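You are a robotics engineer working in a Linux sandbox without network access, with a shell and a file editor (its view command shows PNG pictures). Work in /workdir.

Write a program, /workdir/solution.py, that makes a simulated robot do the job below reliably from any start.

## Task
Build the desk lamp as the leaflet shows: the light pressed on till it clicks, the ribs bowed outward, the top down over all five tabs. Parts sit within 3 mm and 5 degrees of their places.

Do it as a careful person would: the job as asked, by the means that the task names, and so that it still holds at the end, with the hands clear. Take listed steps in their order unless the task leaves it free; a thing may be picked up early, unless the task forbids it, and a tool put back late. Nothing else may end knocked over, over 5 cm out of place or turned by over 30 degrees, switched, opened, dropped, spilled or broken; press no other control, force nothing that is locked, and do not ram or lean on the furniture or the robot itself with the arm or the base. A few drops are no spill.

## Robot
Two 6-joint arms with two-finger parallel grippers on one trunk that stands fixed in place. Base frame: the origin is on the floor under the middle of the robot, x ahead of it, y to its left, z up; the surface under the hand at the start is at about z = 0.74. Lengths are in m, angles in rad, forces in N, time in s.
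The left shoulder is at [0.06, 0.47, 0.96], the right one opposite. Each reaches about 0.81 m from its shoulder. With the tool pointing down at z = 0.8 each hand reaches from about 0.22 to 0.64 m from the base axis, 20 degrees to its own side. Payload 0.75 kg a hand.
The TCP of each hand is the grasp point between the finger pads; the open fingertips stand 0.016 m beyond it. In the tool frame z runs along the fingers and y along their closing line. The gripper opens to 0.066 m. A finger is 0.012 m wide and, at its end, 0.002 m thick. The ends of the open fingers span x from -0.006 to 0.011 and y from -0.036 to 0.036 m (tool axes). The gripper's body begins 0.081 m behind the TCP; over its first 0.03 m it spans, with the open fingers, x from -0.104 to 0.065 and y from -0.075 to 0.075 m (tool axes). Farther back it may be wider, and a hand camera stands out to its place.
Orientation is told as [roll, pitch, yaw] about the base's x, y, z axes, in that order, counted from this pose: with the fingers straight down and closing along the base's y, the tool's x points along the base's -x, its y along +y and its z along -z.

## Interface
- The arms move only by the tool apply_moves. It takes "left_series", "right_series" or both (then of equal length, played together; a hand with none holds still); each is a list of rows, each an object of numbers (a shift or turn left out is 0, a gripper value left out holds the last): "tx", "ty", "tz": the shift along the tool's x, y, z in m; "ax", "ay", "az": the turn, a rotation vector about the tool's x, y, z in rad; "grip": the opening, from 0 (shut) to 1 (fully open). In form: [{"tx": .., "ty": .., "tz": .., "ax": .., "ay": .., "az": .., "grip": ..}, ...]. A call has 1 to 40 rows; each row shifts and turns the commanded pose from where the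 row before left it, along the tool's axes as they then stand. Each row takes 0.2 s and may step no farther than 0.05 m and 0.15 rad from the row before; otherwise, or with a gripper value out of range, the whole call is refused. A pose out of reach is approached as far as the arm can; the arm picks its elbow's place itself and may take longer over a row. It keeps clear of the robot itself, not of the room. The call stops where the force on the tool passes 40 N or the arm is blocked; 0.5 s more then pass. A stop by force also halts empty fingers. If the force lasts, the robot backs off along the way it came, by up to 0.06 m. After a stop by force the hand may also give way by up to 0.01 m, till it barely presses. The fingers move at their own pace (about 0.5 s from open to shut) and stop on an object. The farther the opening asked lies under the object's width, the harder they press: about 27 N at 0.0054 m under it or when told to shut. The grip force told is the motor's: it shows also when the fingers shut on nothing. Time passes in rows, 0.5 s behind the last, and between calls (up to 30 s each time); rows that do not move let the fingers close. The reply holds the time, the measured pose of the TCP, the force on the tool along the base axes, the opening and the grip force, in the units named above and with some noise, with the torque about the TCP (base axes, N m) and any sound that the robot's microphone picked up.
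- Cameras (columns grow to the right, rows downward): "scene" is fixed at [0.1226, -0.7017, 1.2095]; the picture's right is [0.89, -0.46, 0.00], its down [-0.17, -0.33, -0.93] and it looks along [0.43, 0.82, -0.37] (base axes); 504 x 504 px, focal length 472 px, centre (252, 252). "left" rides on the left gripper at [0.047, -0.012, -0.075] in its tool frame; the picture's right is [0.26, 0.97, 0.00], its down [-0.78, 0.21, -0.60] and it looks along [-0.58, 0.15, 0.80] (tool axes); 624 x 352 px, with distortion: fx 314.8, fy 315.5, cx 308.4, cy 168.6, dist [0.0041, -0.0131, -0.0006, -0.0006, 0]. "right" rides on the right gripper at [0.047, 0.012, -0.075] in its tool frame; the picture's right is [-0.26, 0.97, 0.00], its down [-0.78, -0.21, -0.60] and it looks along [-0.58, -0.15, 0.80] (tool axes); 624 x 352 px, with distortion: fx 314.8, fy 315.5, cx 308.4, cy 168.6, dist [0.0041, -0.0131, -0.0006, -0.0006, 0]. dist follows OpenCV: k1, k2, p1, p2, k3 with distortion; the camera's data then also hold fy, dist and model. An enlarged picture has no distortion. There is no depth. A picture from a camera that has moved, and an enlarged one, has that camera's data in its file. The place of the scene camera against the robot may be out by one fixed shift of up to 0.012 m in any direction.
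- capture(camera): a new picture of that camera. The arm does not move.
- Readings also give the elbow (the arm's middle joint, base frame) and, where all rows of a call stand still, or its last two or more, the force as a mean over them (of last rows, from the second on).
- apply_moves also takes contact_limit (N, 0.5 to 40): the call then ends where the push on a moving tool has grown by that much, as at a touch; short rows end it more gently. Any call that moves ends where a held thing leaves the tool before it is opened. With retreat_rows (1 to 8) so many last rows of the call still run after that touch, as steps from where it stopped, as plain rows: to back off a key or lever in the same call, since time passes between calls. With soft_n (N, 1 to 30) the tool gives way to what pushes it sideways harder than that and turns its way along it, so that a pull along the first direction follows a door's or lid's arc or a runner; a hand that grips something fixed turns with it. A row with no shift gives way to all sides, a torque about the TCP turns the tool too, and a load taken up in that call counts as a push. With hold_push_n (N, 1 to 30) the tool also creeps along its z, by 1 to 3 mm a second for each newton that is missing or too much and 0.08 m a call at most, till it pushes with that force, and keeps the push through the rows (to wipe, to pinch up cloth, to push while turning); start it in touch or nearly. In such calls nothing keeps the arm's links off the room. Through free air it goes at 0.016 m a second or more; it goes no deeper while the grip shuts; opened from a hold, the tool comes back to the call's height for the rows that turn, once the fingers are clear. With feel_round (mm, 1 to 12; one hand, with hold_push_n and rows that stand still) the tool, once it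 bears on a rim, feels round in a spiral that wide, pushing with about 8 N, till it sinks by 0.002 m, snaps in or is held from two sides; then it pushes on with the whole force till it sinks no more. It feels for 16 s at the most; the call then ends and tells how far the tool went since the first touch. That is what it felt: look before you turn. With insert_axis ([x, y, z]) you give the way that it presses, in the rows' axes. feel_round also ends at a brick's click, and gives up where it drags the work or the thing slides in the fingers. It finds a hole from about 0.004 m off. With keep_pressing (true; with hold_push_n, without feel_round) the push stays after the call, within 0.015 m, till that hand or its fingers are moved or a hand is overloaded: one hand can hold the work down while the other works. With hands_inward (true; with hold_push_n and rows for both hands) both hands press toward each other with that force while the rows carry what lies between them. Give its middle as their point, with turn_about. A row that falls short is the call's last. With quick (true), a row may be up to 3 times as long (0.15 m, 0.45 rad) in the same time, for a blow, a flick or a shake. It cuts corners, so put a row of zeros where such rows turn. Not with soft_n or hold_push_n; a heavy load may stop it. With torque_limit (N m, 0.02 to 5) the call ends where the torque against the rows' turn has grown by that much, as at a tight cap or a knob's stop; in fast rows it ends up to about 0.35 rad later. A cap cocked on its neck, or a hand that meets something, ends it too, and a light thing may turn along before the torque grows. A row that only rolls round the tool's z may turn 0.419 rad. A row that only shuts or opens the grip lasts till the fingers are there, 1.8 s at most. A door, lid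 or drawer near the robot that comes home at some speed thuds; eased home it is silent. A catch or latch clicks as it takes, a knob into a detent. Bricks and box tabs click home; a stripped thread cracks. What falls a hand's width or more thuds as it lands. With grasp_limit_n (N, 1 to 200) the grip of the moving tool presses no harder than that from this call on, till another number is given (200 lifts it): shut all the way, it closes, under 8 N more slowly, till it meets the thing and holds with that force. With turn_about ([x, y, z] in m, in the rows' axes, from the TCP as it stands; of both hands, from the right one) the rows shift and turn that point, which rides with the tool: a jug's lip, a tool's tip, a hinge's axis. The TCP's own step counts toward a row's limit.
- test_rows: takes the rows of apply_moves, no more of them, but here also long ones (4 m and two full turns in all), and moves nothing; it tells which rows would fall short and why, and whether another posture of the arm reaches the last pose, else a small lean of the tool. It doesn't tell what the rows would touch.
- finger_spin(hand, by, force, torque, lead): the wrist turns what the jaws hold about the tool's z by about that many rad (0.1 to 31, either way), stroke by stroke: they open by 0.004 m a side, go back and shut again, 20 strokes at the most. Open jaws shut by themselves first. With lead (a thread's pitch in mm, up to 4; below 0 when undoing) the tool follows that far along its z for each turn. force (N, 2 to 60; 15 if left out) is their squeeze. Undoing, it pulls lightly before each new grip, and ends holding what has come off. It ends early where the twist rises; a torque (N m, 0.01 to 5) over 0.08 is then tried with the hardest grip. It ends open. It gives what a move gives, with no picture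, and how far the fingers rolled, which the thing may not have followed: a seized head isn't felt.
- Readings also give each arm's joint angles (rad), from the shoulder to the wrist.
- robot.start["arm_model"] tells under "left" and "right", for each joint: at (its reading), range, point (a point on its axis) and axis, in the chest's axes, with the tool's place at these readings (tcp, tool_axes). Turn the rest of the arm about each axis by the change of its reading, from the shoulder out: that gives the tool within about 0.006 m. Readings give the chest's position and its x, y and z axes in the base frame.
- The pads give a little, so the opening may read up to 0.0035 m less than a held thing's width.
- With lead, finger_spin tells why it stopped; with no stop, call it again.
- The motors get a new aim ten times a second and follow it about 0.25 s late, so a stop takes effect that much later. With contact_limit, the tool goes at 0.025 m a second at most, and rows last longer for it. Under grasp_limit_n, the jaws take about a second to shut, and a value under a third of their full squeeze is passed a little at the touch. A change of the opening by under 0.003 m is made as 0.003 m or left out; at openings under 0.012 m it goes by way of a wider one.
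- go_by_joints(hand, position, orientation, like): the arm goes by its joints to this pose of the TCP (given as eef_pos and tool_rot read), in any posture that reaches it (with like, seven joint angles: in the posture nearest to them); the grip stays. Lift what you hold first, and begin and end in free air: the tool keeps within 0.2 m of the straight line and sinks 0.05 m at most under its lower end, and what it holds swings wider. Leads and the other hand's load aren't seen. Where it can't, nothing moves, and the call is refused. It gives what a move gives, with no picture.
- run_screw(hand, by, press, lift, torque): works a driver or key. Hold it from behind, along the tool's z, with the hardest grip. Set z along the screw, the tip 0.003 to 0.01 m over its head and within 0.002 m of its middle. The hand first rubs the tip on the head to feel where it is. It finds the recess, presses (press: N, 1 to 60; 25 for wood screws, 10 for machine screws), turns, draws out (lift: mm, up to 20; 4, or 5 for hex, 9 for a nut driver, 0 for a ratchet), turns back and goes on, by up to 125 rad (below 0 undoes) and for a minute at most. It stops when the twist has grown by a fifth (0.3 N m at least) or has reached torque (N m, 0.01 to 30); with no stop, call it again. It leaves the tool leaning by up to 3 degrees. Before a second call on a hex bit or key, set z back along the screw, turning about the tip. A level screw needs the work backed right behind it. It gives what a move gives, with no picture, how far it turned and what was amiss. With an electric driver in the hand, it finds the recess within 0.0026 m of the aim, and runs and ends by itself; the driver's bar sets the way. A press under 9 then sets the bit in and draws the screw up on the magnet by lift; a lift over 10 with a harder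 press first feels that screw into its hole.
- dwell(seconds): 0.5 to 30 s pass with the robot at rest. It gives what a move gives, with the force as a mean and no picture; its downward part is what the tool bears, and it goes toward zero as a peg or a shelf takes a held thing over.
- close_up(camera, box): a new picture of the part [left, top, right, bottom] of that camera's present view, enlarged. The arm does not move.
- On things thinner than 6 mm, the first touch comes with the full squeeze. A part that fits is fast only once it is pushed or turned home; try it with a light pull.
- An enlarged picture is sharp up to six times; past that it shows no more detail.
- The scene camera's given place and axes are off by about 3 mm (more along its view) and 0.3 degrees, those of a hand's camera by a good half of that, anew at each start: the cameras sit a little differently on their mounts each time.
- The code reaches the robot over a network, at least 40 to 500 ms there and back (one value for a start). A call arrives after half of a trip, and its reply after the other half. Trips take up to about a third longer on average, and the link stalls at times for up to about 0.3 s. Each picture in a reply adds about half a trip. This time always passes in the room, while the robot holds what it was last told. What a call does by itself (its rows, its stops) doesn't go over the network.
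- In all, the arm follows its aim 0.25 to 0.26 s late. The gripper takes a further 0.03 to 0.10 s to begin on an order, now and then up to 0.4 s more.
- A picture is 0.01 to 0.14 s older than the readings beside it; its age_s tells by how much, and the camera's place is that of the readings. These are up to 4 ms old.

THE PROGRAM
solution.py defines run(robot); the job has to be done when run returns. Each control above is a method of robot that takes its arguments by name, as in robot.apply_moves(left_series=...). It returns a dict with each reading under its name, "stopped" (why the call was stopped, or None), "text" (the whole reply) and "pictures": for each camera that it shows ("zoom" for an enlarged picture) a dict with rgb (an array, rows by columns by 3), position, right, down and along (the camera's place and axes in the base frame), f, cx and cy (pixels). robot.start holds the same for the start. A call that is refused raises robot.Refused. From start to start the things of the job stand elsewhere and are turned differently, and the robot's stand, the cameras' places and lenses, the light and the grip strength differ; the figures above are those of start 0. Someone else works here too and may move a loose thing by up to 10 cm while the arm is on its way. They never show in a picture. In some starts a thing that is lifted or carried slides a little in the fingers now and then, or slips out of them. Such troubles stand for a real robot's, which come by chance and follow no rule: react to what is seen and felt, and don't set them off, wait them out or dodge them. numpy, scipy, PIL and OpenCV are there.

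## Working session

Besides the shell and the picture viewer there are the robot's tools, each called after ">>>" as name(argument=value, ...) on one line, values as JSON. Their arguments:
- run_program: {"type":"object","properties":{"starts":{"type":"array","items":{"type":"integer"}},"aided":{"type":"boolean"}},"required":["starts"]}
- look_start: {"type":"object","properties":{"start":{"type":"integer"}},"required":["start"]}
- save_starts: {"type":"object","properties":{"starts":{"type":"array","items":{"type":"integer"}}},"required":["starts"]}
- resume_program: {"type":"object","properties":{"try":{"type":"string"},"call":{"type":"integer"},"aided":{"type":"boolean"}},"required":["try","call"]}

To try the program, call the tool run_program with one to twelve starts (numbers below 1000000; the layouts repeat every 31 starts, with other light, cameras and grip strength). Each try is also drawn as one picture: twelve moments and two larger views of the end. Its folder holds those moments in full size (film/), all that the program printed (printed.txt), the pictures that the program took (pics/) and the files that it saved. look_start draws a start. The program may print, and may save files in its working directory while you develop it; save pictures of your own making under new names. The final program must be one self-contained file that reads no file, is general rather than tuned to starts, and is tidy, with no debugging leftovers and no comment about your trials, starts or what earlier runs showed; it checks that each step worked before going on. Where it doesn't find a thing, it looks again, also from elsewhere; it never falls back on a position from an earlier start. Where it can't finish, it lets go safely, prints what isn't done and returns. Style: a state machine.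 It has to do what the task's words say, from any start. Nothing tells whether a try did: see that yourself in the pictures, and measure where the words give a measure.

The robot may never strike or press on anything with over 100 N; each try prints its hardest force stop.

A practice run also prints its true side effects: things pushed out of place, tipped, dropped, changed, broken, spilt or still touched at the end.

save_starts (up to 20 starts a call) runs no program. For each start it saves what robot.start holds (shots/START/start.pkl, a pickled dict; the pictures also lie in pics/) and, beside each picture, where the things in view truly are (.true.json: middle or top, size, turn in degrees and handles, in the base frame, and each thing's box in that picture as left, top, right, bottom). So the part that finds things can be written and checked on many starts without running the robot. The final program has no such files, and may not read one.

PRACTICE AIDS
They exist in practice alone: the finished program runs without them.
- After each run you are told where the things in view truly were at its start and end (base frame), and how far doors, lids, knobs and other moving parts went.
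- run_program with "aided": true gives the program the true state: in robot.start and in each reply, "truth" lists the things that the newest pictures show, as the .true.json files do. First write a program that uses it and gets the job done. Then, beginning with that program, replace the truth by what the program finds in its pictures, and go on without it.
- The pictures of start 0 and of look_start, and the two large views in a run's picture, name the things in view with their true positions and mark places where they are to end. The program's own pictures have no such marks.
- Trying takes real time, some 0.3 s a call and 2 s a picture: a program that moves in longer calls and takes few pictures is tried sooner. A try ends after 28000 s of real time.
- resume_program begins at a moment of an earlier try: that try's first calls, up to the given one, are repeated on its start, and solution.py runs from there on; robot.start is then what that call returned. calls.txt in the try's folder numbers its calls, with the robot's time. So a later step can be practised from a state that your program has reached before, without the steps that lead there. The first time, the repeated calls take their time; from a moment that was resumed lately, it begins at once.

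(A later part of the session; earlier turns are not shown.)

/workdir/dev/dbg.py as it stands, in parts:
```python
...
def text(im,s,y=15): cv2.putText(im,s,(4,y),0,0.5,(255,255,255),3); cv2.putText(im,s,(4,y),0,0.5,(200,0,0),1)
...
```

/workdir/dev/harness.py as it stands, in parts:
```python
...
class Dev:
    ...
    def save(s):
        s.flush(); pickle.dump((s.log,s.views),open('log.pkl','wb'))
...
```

>>> run_program(starts=[159,160,161,162,163,164,165,166,167,168,169,170])

```text
start 159: the program ran to its end; ended at 638 s after 403 calls; force stops 0; side effects: none; picture: runs/076_start159/film.png
truly, at the start (base frame, m): lamp base middle [0.586, 0.119, 0.756], turned -97.0 degrees; shade tube middle [0.339, 0.233, 0.795], turned 1.0 degrees; plywood rib middle [0.404, 0.058, 0.816], turned 167.0 degrees; plywood rib middle [0.393, 0.013, 0.816], turned 167.0 degrees; plywood rib middle [0.383, -0.032, 0.816], turned 167.0 degrees; plywood rib middle [0.372, -0.077, 0.816], turned 167.0 degrees; plywood rib middle [0.362, -0.121, 0.816], turned 167.0 degrees; lamp top middle [0.589, 0.347, 0.753], turned -100.0 degrees; puck light middle [0.448, 0.148, 0.753], turned -143.0 degrees; slotted block middle [0.389, -0.033, 0.75], turned -103.0 degrees
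truly, at the end (base frame, m): lamp base middle [0.444, 0.289, 0.756], turned -104.0 degrees; shade tube middle [0.444, 0.29, 0.82], turned 16.0 degrees; plywood rib middle [0.48, 0.247, 0.82], turned -49.0 degrees; plywood rib middle [0.416, 0.242, 0.82], turned -122.0 degrees; plywood rib middle [0.391, 0.302, 0.82], turned 167.0 degrees; plywood rib middle [0.44, 0.344, 0.82], turned 94.0 degrees; plywood rib middle [0.495, 0.31, 0.82], turned 23.0 degrees; lamp top middle [0.445, 0.289, 0.892], turned -175.0 degrees
The lamp is built.

start 160: the program ran to its end; ended at 623 s after 380 calls; force stops 0; side effects: none; picture: runs/076_start160/film.png
truly, at the start (base frame, m): lamp base middle [0.579, 0.13, 0.756], turned -130.0 degrees; shade tube middle [0.413, 0.049, 0.795], turned -73.0 degrees; plywood rib middle [0.3, -0.053, 0.816], turned -146.0 degrees; plywood rib middle [0.325, -0.091, 0.816], turned -146.0 degrees; plywood rib middle [0.351, -0.13, 0.816], turned -146.0 degrees; plywood rib middle [0.377, -0.168, 0.816], turned -146.0 degrees; plywood rib middle [0.403, -0.206, 0.816], turned -146.0 degrees; lamp top middle [0.457, 0.501, 0.753], turned -91.0 degrees; puck light middle [0.328, 0.218, 0.753], turned 13.0 degrees; slotted block middle [0.357, -0.126, 0.75], turned -56.0 degrees; leaflet middle [0.808, 0.215, 0.873], turned -91.0 degrees
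truly, at the end (base frame, m): lamp base middle [0.427, 0.276, 0.756], turned -132.0 degrees; shade tube middle [0.427, 0.277, 0.82], turned -51.0 degrees; plywood rib middle [0.379, 0.249, 0.82], turned -150.0 degrees; plywood rib middle [0.386, 0.313, 0.82], turned 138.0 degrees; plywood rib middle [0.449, 0.326, 0.82], turned 66.0 degrees; plywood rib middle [0.481, 0.27, 0.82], turned -6.0 degrees; lamp top middle [0.427, 0.276, 0.892], turned -132.0 degrees; slotted block middle [0.354, -0.125, 0.75], turned -55.0 degrees
The lamp is built.

start 161: the program ran to its end; ended at 597 s after 375 calls; force stops 0; side effects: none; picture: runs/076_start161/film.png
truly, at the start (base frame, m): lamp base middle [0.619, 0.098, 0.756], turned 81.0 degrees; shade tube middle [0.385, 0.279, 0.795], turned -164.0 degrees; plywood rib middle [0.42, 0.1, 0.816], turned 148.0 degrees; plywood rib middle [0.396, 0.061, 0.816], turned 148.0 degrees; plywood rib middle [0.372, 0.021, 0.816], turned 148.0 degrees; plywood rib middle [0.348, -0.018, 0.816], turned 148.0 degrees; plywood rib middle [0.323, -0.057, 0.816], turned 148.0 degrees; lamp top middle [0.591, 0.644, 0.753], turned 50.0 degrees; puck light middle [0.271, 0.311, 0.753], turned -42.0 degrees; slotted block middle [0.378, 0.018, 0.75], turned -122.0 degrees
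truly, at the end (base frame, m): lamp base middle [0.476, 0.372, 0.756], turned 101.0 degrees; shade tube middle [0.476, 0.372, 0.82], turned -147.0 degrees; plywood rib middle [0.502, 0.324, 0.82], turned -61.0 degrees; plywood rib middle [0.438, 0.332, 0.82], turned -133.0 degrees; plywood rib middle [0.426, 0.395, 0.82], turned 155.0 degrees; plywood rib middle [0.483, 0.426, 0.82], turned 83.0 degrees; plywood rib middle [0.53, 0.383, 0.82], turned 11.0 degrees; lamp top middle [0.476, 0.372, 0.892], turned -43.0 degrees
The lamp is built.

start 162: the program ran to its end; ended at 763 s after 416 calls; force stops 0; side effects: none; picture: runs/076_start162/film.png
truly, at the start (base frame, m): lamp base middle [0.483, 0.012, 0.756], turned -84.0 degrees; shade tube middle [0.329, 0.025, 0.795], turned 179.0 degrees; plywood rib middle [0.512, -0.118, 0.816], turned -167.0 degrees; plywood rib middle [0.523, -0.162, 0.816], turned -167.0 degrees; plywood rib middle [0.533, -0.207, 0.816], turned -167.0 degrees; plywood rib middle [0.544, -0.252, 0.816], turned -167.0 degrees; plywood rib middle [0.554, -0.297, 0.816], turned -167.0 degrees; lamp top middle [0.405, 0.184, 0.753], turned -2.0 degrees; puck light middle [0.557, 0.141, 0.753], turned -127.0 degrees; slotted block middle [0.54, -0.206, 0.75], turned -77.0 degrees
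truly, at the end (base frame, m): lamp base middle [0.382, 0.297, 0.756], turned -104.0 degrees; shade tube middle [0.382, 0.298, 0.82], turned -152.0 degrees; plywood rib middle [0.417, 0.255, 0.82], turned -50.0 degrees; plywood rib middle [0.353, 0.251, 0.82], turned -122.0 degrees; plywood rib middle [0.329, 0.31, 0.82], turned 166.0 degrees; plywood rib middle [0.433, 0.318, 0.82], turned 22.0 degrees; lamp top middle [0.382, 0.297, 0.892], turned 40.0 degrees; slotted block middle [0.537, -0.202, 0.75], turned -76.0 degrees
The lamp is built.

start 163: the program ran to its end; ended at 829 s after 441 calls; force stops 0; side effects: none; picture: runs/076_start163/film.png
truly, at the start (base frame, m): lamp base middle [0.407, -0.032, 0.756], turned -63.0 degrees; shade tube middle [0.353, 0.183, 0.795], turned -128.0 degrees; plywood rib middle [0.56, -0.181, 0.816], turned 175.0 degrees; plywood rib middle [0.556, -0.227, 0.816], turned 175.0 degrees; plywood rib middle [0.553, -0.273, 0.816], turned 175.0 degrees; plywood rib middle [0.549, -0.318, 0.816], turned 175.0 degrees; plywood rib middle [0.545, -0.364, 0.816], turned 175.0 degrees; lamp top middle [0.509, 0.365, 0.753], turned 125.0 degrees; puck light middle [0.464, 0.155, 0.753], turned -118.0 degrees; slotted block middle [0.559, -0.273, 0.75], turned -95.0 degrees
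truly, at the end (base frame, m): lamp base middle [0.373, 0.283, 0.756], turned -62.0 degrees; shade tube middle [0.373, 0.283, 0.82], turned -109.0 degrees; plywood rib middle [0.383, 0.229, 0.82], turned -80.0 degrees; plywood rib middle [0.325, 0.257, 0.82], turned -152.0 degrees; plywood rib middle [0.333, 0.321, 0.82], turned 136.0 degrees; plywood rib middle [0.397, 0.333, 0.82], turned 64.0 degrees; plywood rib middle [0.427, 0.276, 0.82], turned -8.0 degrees; lamp top middle [0.373, 0.283, 0.892], turned 82.0 degrees; slotted block middle [0.559, -0.269, 0.75], turned -94.0 degrees
take_part: the tube is not where it was
The lamp is built.

start 164: the program ran to its end; ended at 776 s after 430 calls; force stops 0; side effects: none; picture: runs/076_start164/film.png
truly, at the start (base frame, m): lamp base middle [0.594, 0.043, 0.756], turned -177.0 degrees; shade tube middle [0.472, 0.28, 0.795], turned 5.0 degrees; plywood rib middle [0.555, -0.095, 0.816], turned 177.0 degrees; plywood rib middle [0.552, -0.141, 0.816], turned 177.0 degrees; plywood rib middle [0.55, -0.186, 0.816], turned 177.0 degrees; plywood rib middle [0.547, -0.232, 0.816], turned 177.0 degrees; plywood rib middle [0.545, -0.278, 0.816], turned 177.0 degrees; lamp top middle [0.504, 0.479, 0.753], turned -94.0 degrees; puck light middle [0.377, 0.031, 0.753], turned 63.0 degrees
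truly, at the end (base frame, m): lamp base middle [0.461, 0.32, 0.756], turned 177.0 degrees; shade tube middle [0.461, 0.32, 0.82], turned 12.0 degrees; plywood rib middle [0.491, 0.274, 0.82], turned -57.0 degrees; plywood rib middle [0.427, 0.278, 0.82], turned -129.0 degrees; plywood rib middle [0.41, 0.34, 0.82], turned 159.0 degrees; plywood rib middle [0.464, 0.375, 0.82], turned 87.0 degrees; plywood rib middle [0.514, 0.334, 0.82], turned 15.0 degrees; lamp top middle [0.461, 0.321, 0.892], turned -111.0 degrees
set_round: the left arm fell short: stopped in row 6 (left hand): the held thing left the tool; the commanded pose is now the measured one
The lamp is built.

start 165: the program ran to its end; ended at 752 s after 446 calls; force stops 0; side effects: none; picture: runs/076_start165/film.png
truly, at the start (base frame, m): lamp base middle [0.62, 0.093, 0.756], turned -130.0 degrees; shade tube middle [0.449, 0.012, 0.795], turned 98.0 degrees; plywood rib middle [0.509, -0.102, 0.816], turned 145.0 degrees; plywood rib middle [0.482, -0.139, 0.816], turned 145.0 degrees; plywood rib middle [0.456, -0.177, 0.816], turned 145.0 degrees; plywood rib middle [0.43, -0.215, 0.816], turned 145.0 degrees; plywood rib middle [0.403, -0.252, 0.816], turned 145.0 degrees; lamp top middle [0.422, 0.365, 0.753], turned -88.0 degrees; puck light middle [0.357, 0.18, 0.753], turned 96.0 degrees; slotted block middle [0.462, -0.181, 0.75], turned -125.0 degrees
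truly, at the end (base frame, m): lamp base middle [0.438, 0.279, 0.756], turned -131.0 degrees; shade tube middle [0.439, 0.279, 0.82], turned 120.0 degrees; plywood rib middle [0.392, 0.251, 0.82], turned -149.0 degrees; plywood rib middle [0.397, 0.315, 0.82], turned 139.0 degrees; plywood rib middle [0.46, 0.33, 0.82], turned 67.0 degrees; plywood rib middle [0.493, 0.275, 0.82], turned -5.0 degrees; lamp top middle [0.439, 0.279, 0.892], turned -131.0 degrees; slotted block middle [0.463, -0.182, 0.75], turned -125.0 degrees
take_part: the top is not where it was
The lamp is built.

start 166: the program ran to its end; ended at 713 s after 419 calls; force stops 0; side effects: none; picture: runs/076_start166/film.png
truly, at the start (base frame, m): lamp base middle [0.561, 0.227, 0.756], turned 13.0 degrees; shade tube middle [0.522, 0.382, 0.795], turned 107.0 degrees; plywood rib middle [0.438, -0.014, 0.816], turned 176.0 degrees; plywood rib middle [0.435, -0.06, 0.816], turned 176.0 degrees; plywood rib middle [0.432, -0.106, 0.816], turned 176.0 degrees; plywood rib middle [0.428, -0.152, 0.816], turned 176.0 degrees; plywood rib middle [0.425, -0.197, 0.816], turned 176.0 degrees; lamp top middle [0.617, 0.521, 0.753], turned -34.0 degrees; puck light middle [0.338, 0.185, 0.753], turned -138.0 degrees; slotted block middle [0.438, -0.106, 0.75], turned -94.0 degrees; leaflet middle [0.815, 0.171, 0.873], turned -88.0 degrees
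truly, at the end (base frame, m): lamp base middle [0.44, 0.279, 0.756], turned 15.0 degrees; shade tube middle [0.44, 0.28, 0.82], turned 91.0 degrees; plywood rib middle [0.454, 0.226, 0.82], turned -75.0 degrees; plywood rib middle [0.394, 0.249, 0.82], turned -147.0 degrees; plywood rib middle [0.398, 0.314, 0.82], turned 141.0 degrees; plywood rib middle [0.459, 0.33, 0.82], turned 69.0 degrees; plywood rib middle [0.495, 0.277, 0.82], turned -3.0 degrees; lamp top middle [0.44, 0.28, 0.892], turned -129.0 degrees
set_round: the left arm fell short: stopped in row 9 (left hand): the held thing left the tool; the commanded pose is now the measured one
The lamp is built.

start 167: the program ran to its end; ended at 823 s after 462 calls; force stops 0; side effects: none; picture: runs/076_start167/film.png
truly, at the start (base frame, m): lamp base middle [0.325, 0.133, 0.756], turned -176.0 degrees; shade tube middle [0.561, 0.191, 0.795], turned -163.0 degrees; plywood rib middle [0.501, 0.036, 0.816], turned 164.0 degrees; plywood rib middle [0.488, -0.009, 0.816], turned 164.0 degrees; plywood rib middle [0.475, -0.053, 0.816], turned 164.0 degrees; plywood rib middle [0.462, -0.097, 0.816], turned 164.0 degrees; plywood rib middle [0.449, -0.141, 0.816], turned 164.0 degrees; lamp top middle [0.673, 0.46, 0.753], turned -41.0 degrees; puck light middle [0.398, 0.263, 0.753], turned -61.0 degrees; slotted block middle [0.482, -0.055, 0.75], turned -106.0 degrees
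truly, at the end (base frame, m): lamp base middle [0.442, 0.311, 0.756], turned -174.0 degrees; shade tube middle [0.442, 0.311, 0.82], turned -140.0 degrees; plywood rib middle [0.479, 0.27, 0.82], turned -48.0 degrees; plywood rib middle [0.415, 0.263, 0.82], turned -120.0 degrees; plywood rib middle [0.389, 0.322, 0.82], turned 168.0 degrees; plywood rib middle [0.493, 0.332, 0.82], turned 24.0 degrees; lamp top middle [0.442, 0.31, 0.892], turned -102.0 degrees
place_base: the left arm fell short: stopped in row 11 (left hand): the held thing left the tool; the commanded pose is now the measured one
The lamp is built.

start 168: the program ran to its end; ended at 687 s after 435 calls; force stops 0; side effects: none; picture: runs/076_start168/film.png
truly, at the start (base frame, m): lamp base middle [0.486, 0.075, 0.756], turned -142.0 degrees; shade tube middle [0.639, 0.291, 0.795], turned -35.0 degrees; plywood rib middle [0.451, -0.073, 0.816], turned 178.0 degrees; plywood rib middle [0.449, -0.119, 0.816], turned 178.0 degrees; plywood rib middle [0.448, -0.165, 0.816], turned 178.0 degrees; plywood rib middle [0.446, -0.211, 0.816], turned 178.0 degrees; plywood rib middle [0.445, -0.257, 0.816], turned 178.0 degrees; lamp top middle [0.462, 0.426, 0.753], turned -149.0 degrees; puck light middle [0.495, 0.265, 0.753], turned 123.0 degrees; slotted block middle [0.455, -0.166, 0.75], turned -92.0 degrees
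truly, at the end (base frame, m): lamp base middle [0.431, 0.282, 0.756], turned -130.0 degrees; shade tube middle [0.431, 0.282, 0.82], turned -44.0 degrees; plywood rib middle [0.445, 0.229, 0.82], turned -76.0 degrees; plywood rib middle [0.384, 0.253, 0.82], turned -148.0 degrees; plywood rib middle [0.389, 0.317, 0.82], turned 140.0 degrees; plywood rib middle [0.451, 0.333, 0.82], turned 68.0 degrees; plywood rib middle [0.486, 0.279, 0.82], turned -4.0 degrees; lamp top middle [0.431, 0.283, 0.892], turned 86.0 degrees; slotted block middle [0.451, -0.161, 0.75], turned -90.0 degrees
The lamp is built.

start 169: the program ran to its end; ended at 819 s after 499 calls; force stops 0; side effects: none; picture: runs/076_start169/film.png
truly, at the start (base frame, m): lamp base middle [0.354, 0.109, 0.756], turned 115.0 degrees; shade tube middle [0.545, 0.229, 0.795], turned -22.0 degrees; plywood rib middle [0.476, -0.08, 0.816], turned -157.0 degrees; plywood rib middle [0.494, -0.122, 0.816], turned -157.0 degrees; plywood rib middle [0.512, -0.165, 0.816], turned -157.0 degrees; plywood rib middle [0.53, -0.207, 0.816], turned -157.0 degrees; plywood rib middle [0.548, -0.249, 0.816], turned -157.0 degrees; lamp top middle [0.489, 0.396, 0.753], turned -19.0 degrees; puck light middle [0.566, 0.125, 0.753], turned 74.0 degrees
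truly, at the end (base frame, m): lamp base middle [0.415, 0.239, 0.756], turned 108.0 degrees; shade tube middle [0.415, 0.239, 0.82], turned -24.0 degrees; plywood rib middle [0.447, 0.195, 0.82], turned -54.0 degrees; plywood rib middle [0.383, 0.195, 0.82], turned -126.0 degrees; plywood rib middle [0.363, 0.256, 0.82], turned 162.0 degrees; plywood rib middle [0.415, 0.294, 0.82], turned 90.0 degrees; plywood rib middle [0.467, 0.257, 0.82], turned 18.0 degrees; lamp top middle [0.415, 0.24, 0.892], turned -36.0 degrees
set_round: the left arm fell short: stopped in row 5 (left hand): the held thing left the tool; the commanded pose is now the measured one
set_round: the left arm fell short: stopped in row 5 (left hand): the held thing left the tool; the commanded pose is now the measured one
The lamp is built.

start 170: the program ran to its end; ended at 760 s after 453 calls; force stops 0; side effects: none; picture: runs/076_start170/film.png
truly, at the start (base frame, m): lamp base middle [0.415, 0.138, 0.756], turned -120.0 degrees; shade tube middle [0.419, 0.304, 0.795], turned -173.0 degrees; plywood rib middle [0.433, -0.004, 0.816], turned -175.0 degrees; plywood rib middle [0.437, -0.05, 0.816], turned -175.0 degrees; plywood rib middle [0.441, -0.096, 0.816], turned -175.0 degrees; plywood rib middle [0.445, -0.141, 0.816], turned -175.0 degrees; plywood rib middle [0.449, -0.187, 0.816], turned -175.0 degrees; lamp top middle [0.545, 0.4, 0.753], turned 162.0 degrees; puck light middle [0.594, 0.076, 0.753], turned -114.0 degrees; slotted block middle [0.448, -0.095, 0.75], turned -85.0 degrees
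truly, at the end (base frame, m): lamp base middle [0.421, 0.238, 0.756], turned -120.0 degrees; shade tube middle [0.42, 0.238, 0.82], turned -180.0 degrees; plywood rib middle [0.443, 0.188, 0.82], turned -66.0 degrees; plywood rib middle [0.38, 0.201, 0.82], turned -138.0 degrees; plywood rib middle [0.374, 0.265, 0.82], turned 150.0 degrees; plywood rib middle [0.433, 0.291, 0.82], turned 78.0 degrees; plywood rib middle [0.476, 0.243, 0.82], turned 6.0 degrees; lamp top middle [0.421, 0.238, 0.892], turned 96.0 degrees
take_part: the top is not where it was
The lamp is built.
```

```bash
cd /workdir; ls -la solution.py; wc -l solution.py; ls runs | tail -15; for s in 160 162 165 167; do echo == $s; ls runs/076_start$s; ls runs/076_start$s/pics | grep -i zoom | grep png | tail -14 | tr '\n' ' '; echo; tail -12 runs/076_start$s/printed.txt; done
```

```text
-rw-r--r-- 1 agent agent 97762 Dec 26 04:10 solution.py
1962 solution.py
074_start158
074_start175
075_start158
076_start159
076_start160
076_start161
076_start162
076_start163
076_start164
076_start165
076_start166
076_start167
076_start168
076_start169
076_start170
== 160
calls.txt
film
film.png
pics
printed.txt
solution.py
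348_zoom.png 356_zoom.png 361_zoom.png 373_zoom.png 378_zoom.png 384_zoom.png 388_zoom.png 391_zoom.png 403_zoom.png 408_zoom.png 411_zoom.png 413_zoom.png 415_zoom.png 425_zoom.png 
The lamp is built.
== 162
calls.txt
film
film.png
pics
printed.txt
solution.py
387_zoom.png 394_zoom.png 399_zoom.png 411_zoom.png 416_zoom.png 423_zoom.png 426_zoom.png 430_zoom.png 442_zoom.png 446_zoom.png 449_zoom.png 451_zoom.png 454_zoom.png 464_zoom.png 
The lamp is built.
== 165
calls.txt
film
film.png
pics
printed.txt
solution.py
409_zoom.png 414_zoom.png 420_zoom.png 443_zoom.png 447_zoom.png 454_zoom.png 457_zoom.png 460_zoom.png 473_zoom.png 477_zoom.png 480_zoom.png 482_zoom.png 484_zoom.png 494_zoom.png 
take_part: the top is not where it was
The lamp is built.
== 167
calls.txt
film
film.png
pics
printed.txt
solution.py
439_zoom.png 444_zoom.png 450_zoom.png 453_zoom.png 465_zoom.png 471_zoom.png 474_zoom.png 477_zoom.png 489_zoom.png 493_zoom.png 496_zoom.png 498_zoom.png 500_zoom.png 511_zoom.png 
place_base: the left arm fell short: stopped in row 11 (left hand): the held thing left the tool; the commanded pose is now the measured one
The lamp is built.
```

```bash
cd /workdir; python3 - <<'E'
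from PIL import Image, ImageDraw
import glob
rows=[]
for s in (160,162,165,167):
    z=sorted(glob.glob(f'runs/076_start{s}/pics/*_zoom.png'))[-12:]
    rows.append((s,z))
W=160
im=Image.new('RGB',(12*W,4*W))
for r,(s,z) in enumerate(rows):
    for c,f in enumerate(z):
        t=Image.open(f).convert('RGB'); t.thumbnail((W,W))
        d=ImageDraw.Draw(t); d.text((2,2),f'{s} '+f.split('/')[-1][:3],fill=(255,0,0))
        im.paste(t,(c*W,r*W))
im.save('/workdir/dev/tabs_sheet.png')
E
```

```text
(no output)
```

View /workdir/dev/tabs_sheet.png

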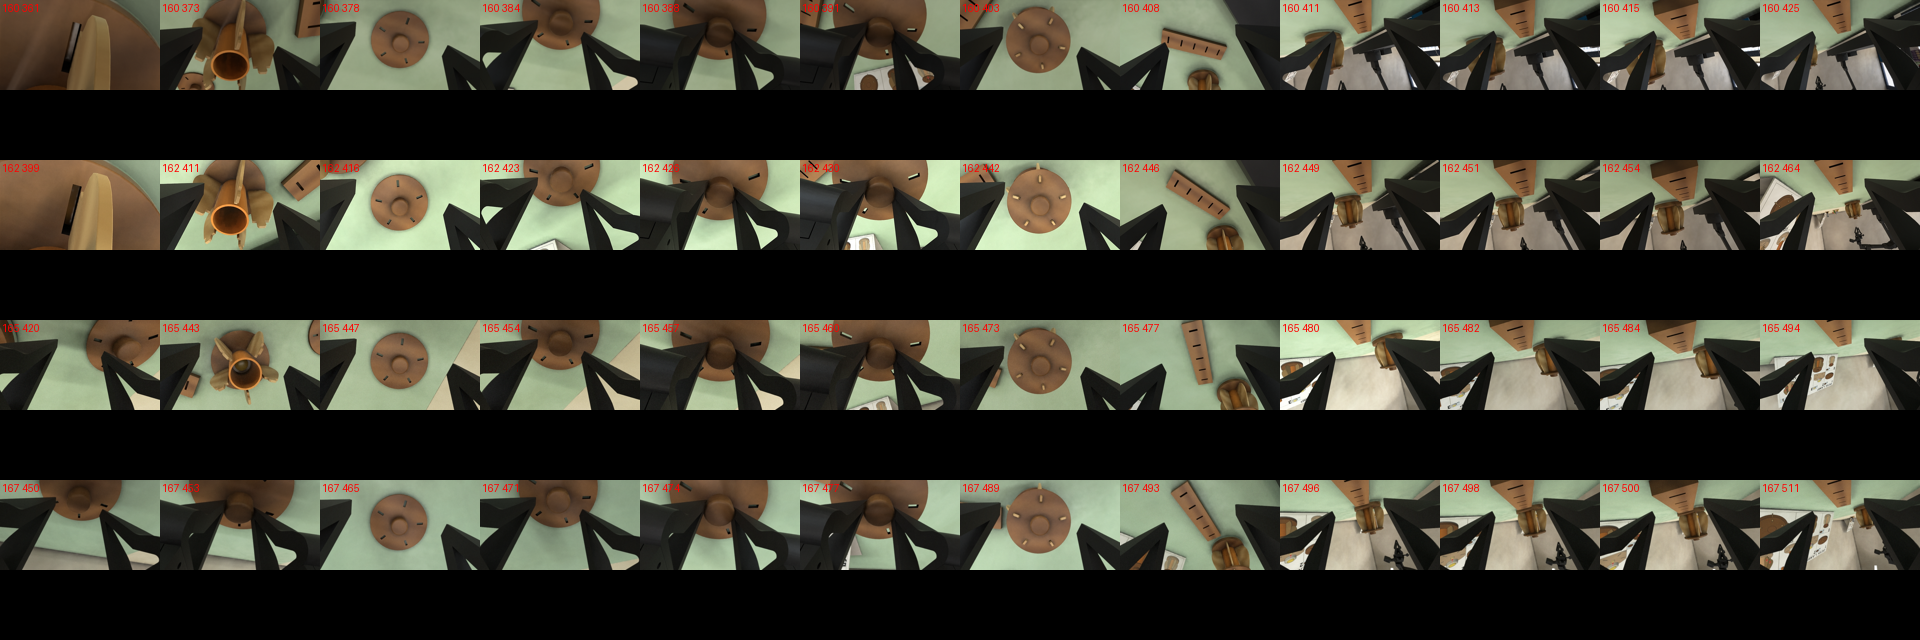

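```bash
cd /workdir; python3 - <<'E'
from PIL import Image, ImageDraw
import glob, json
im=Image.new('RGB',(4*420,3*380))
for k,s in enumerate(range(159,171)):
    z=sorted(glob.glob(f'runs/076_start{s}/pics/*_zoom.png'))
    pick=None
    # the last zoom looking nearly straight down before the block is fetched
    f=z[-6]
    t=Image.open(f).convert('RGB')
    print(s,f,t.size,len(z))
    w,h=t.size
    t=t.crop((int(0.1*w),0,int(0.1*w)+int(h*420/380),h)).resize((420,380))
    d=ImageDraw.Draw(t); d.text((2,2),f'{s} '+f.split('/')[-1][:3],fill=(255,0,0))
    im.paste(t,((k%4)*420,(k//4)*380))
im.save('/workdir/dev/tabs_sheet2.png')
E
for s in $(seq 159 170); do echo "== $s"; cat runs/076_start$s/printed.txt; cmp runs/076_start$s/solution.py solution.py && echo same; done
```

```text
159 runs/076_start159/pics/427_zoom.png (624, 350) 70
160 runs/076_start160/pics/403_zoom.png (624, 350) 67
161 runs/076_start161/pics/395_zoom.png (624, 350) 66
162 runs/076_start162/pics/442_zoom.png (624, 350) 72
163 runs/076_start163/pics/468_zoom.png (624, 350) 74
164 runs/076_start164/pics/456_zoom.png (624, 350) 73
165 runs/076_start165/pics/473_zoom.png (624, 350) 75
166 runs/076_start166/pics/444_zoom.png (624, 350) 71
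167 runs/076_start167/pics/489_zoom.png (624, 350) 77
168 runs/076_start168/pics/461_zoom.png (624, 350) 74
169 runs/076_start169/pics/526_zoom.png (624, 350) 81
170 runs/076_start170/pics/478_zoom.png (624, 350) 76
== 159
The lamp is built.
same
== 160
The lamp is built.
same
== 161
The lamp is built.
same
== 162
The lamp is built.
same
== 163
take_part: the tube is not where it was
The lamp is built.
same
== 164
set_round: the left arm fell short: stopped in row 6 (left hand): the held thing left the tool; the commanded pose is now the measured one
The lamp is built.
same
== 165
take_part: the top is not where it was
The lamp is built.
same
== 166
set_round: the left arm fell short: stopped in row 9 (left hand): the held thing left the tool; the commanded pose is now the measured one
The lamp is built.
same
== 167
place_base: the left arm fell short: stopped in row 11 (left hand): the held thing left the tool; the commanded pose is now the measured one
The lamp is built.
same
== 168
The lamp is built.
same
== 169
set_round: the left arm fell short: stopped in row 5 (left hand): the held thing left the tool; the commanded pose is now the measured one
set_round: the left arm fell short: stopped in row 5 (left hand): the held thing left the tool; the commanded pose is now the measured one
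The lamp is built.
same
== 170
take_part: the top is not where it was
The lamp is built.
same
```

View /workdir/dev/tabs_sheet2.png

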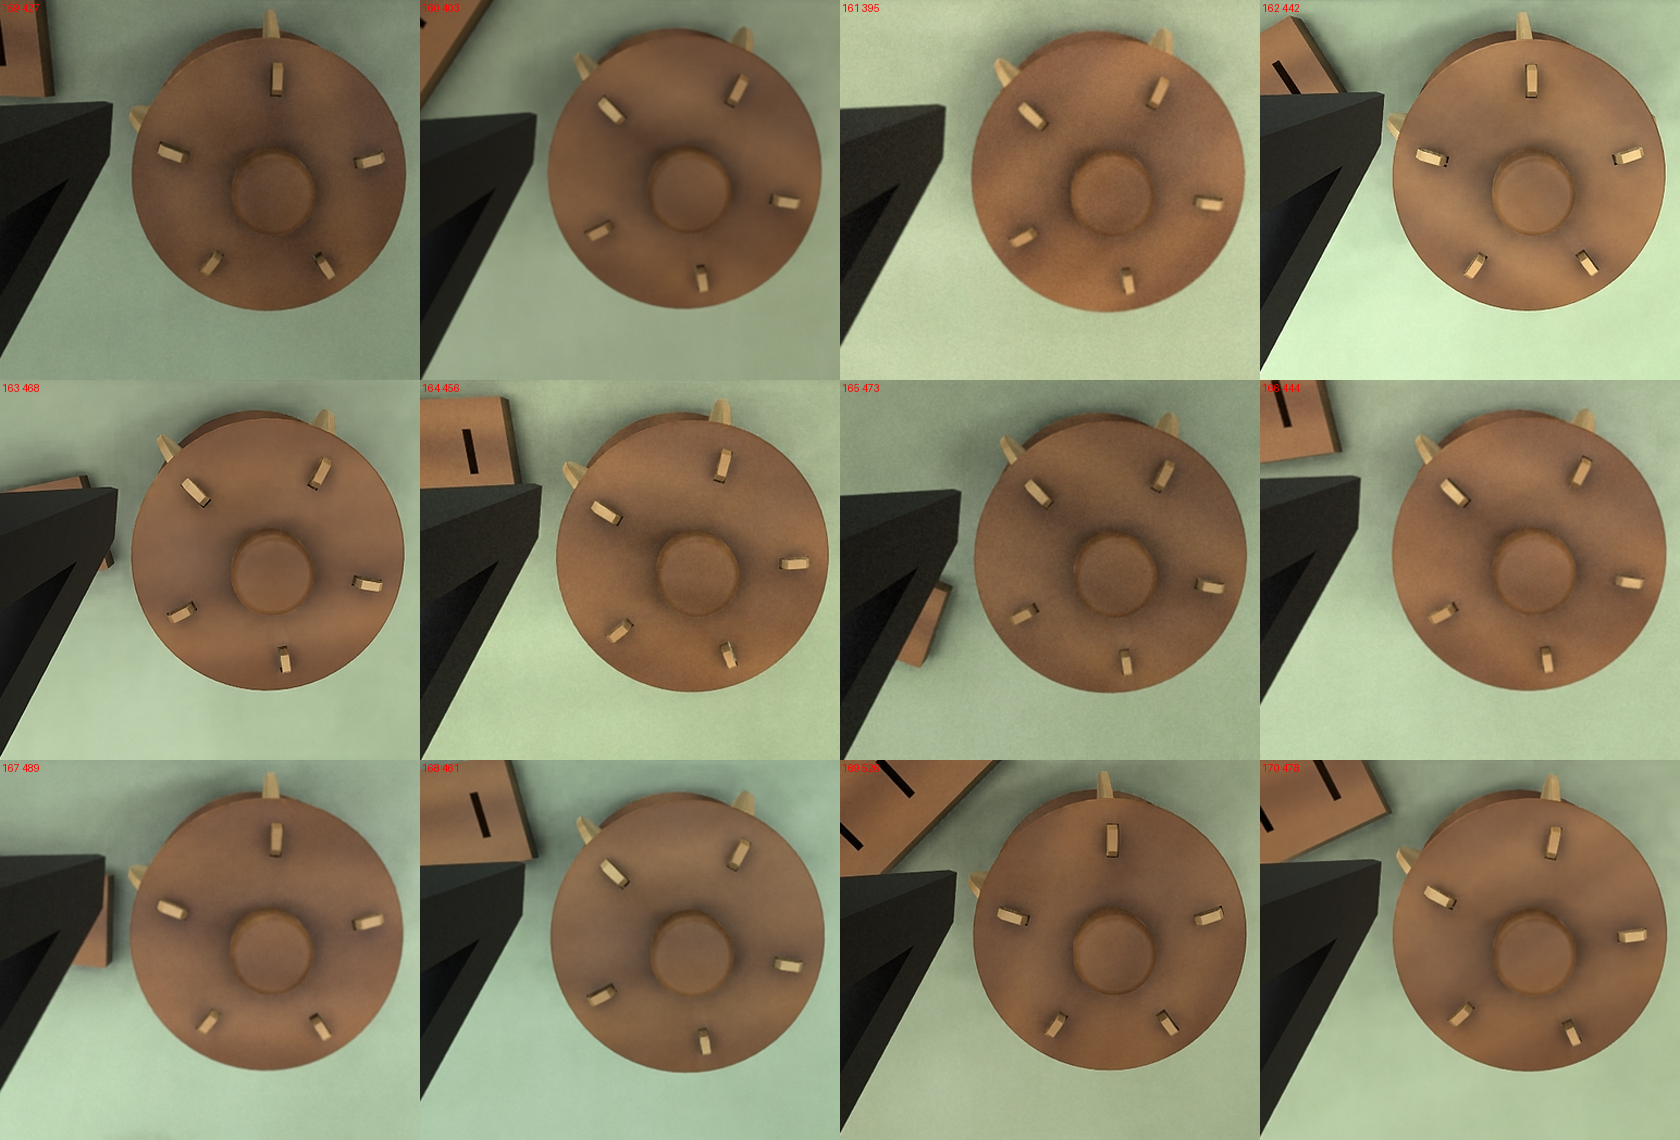

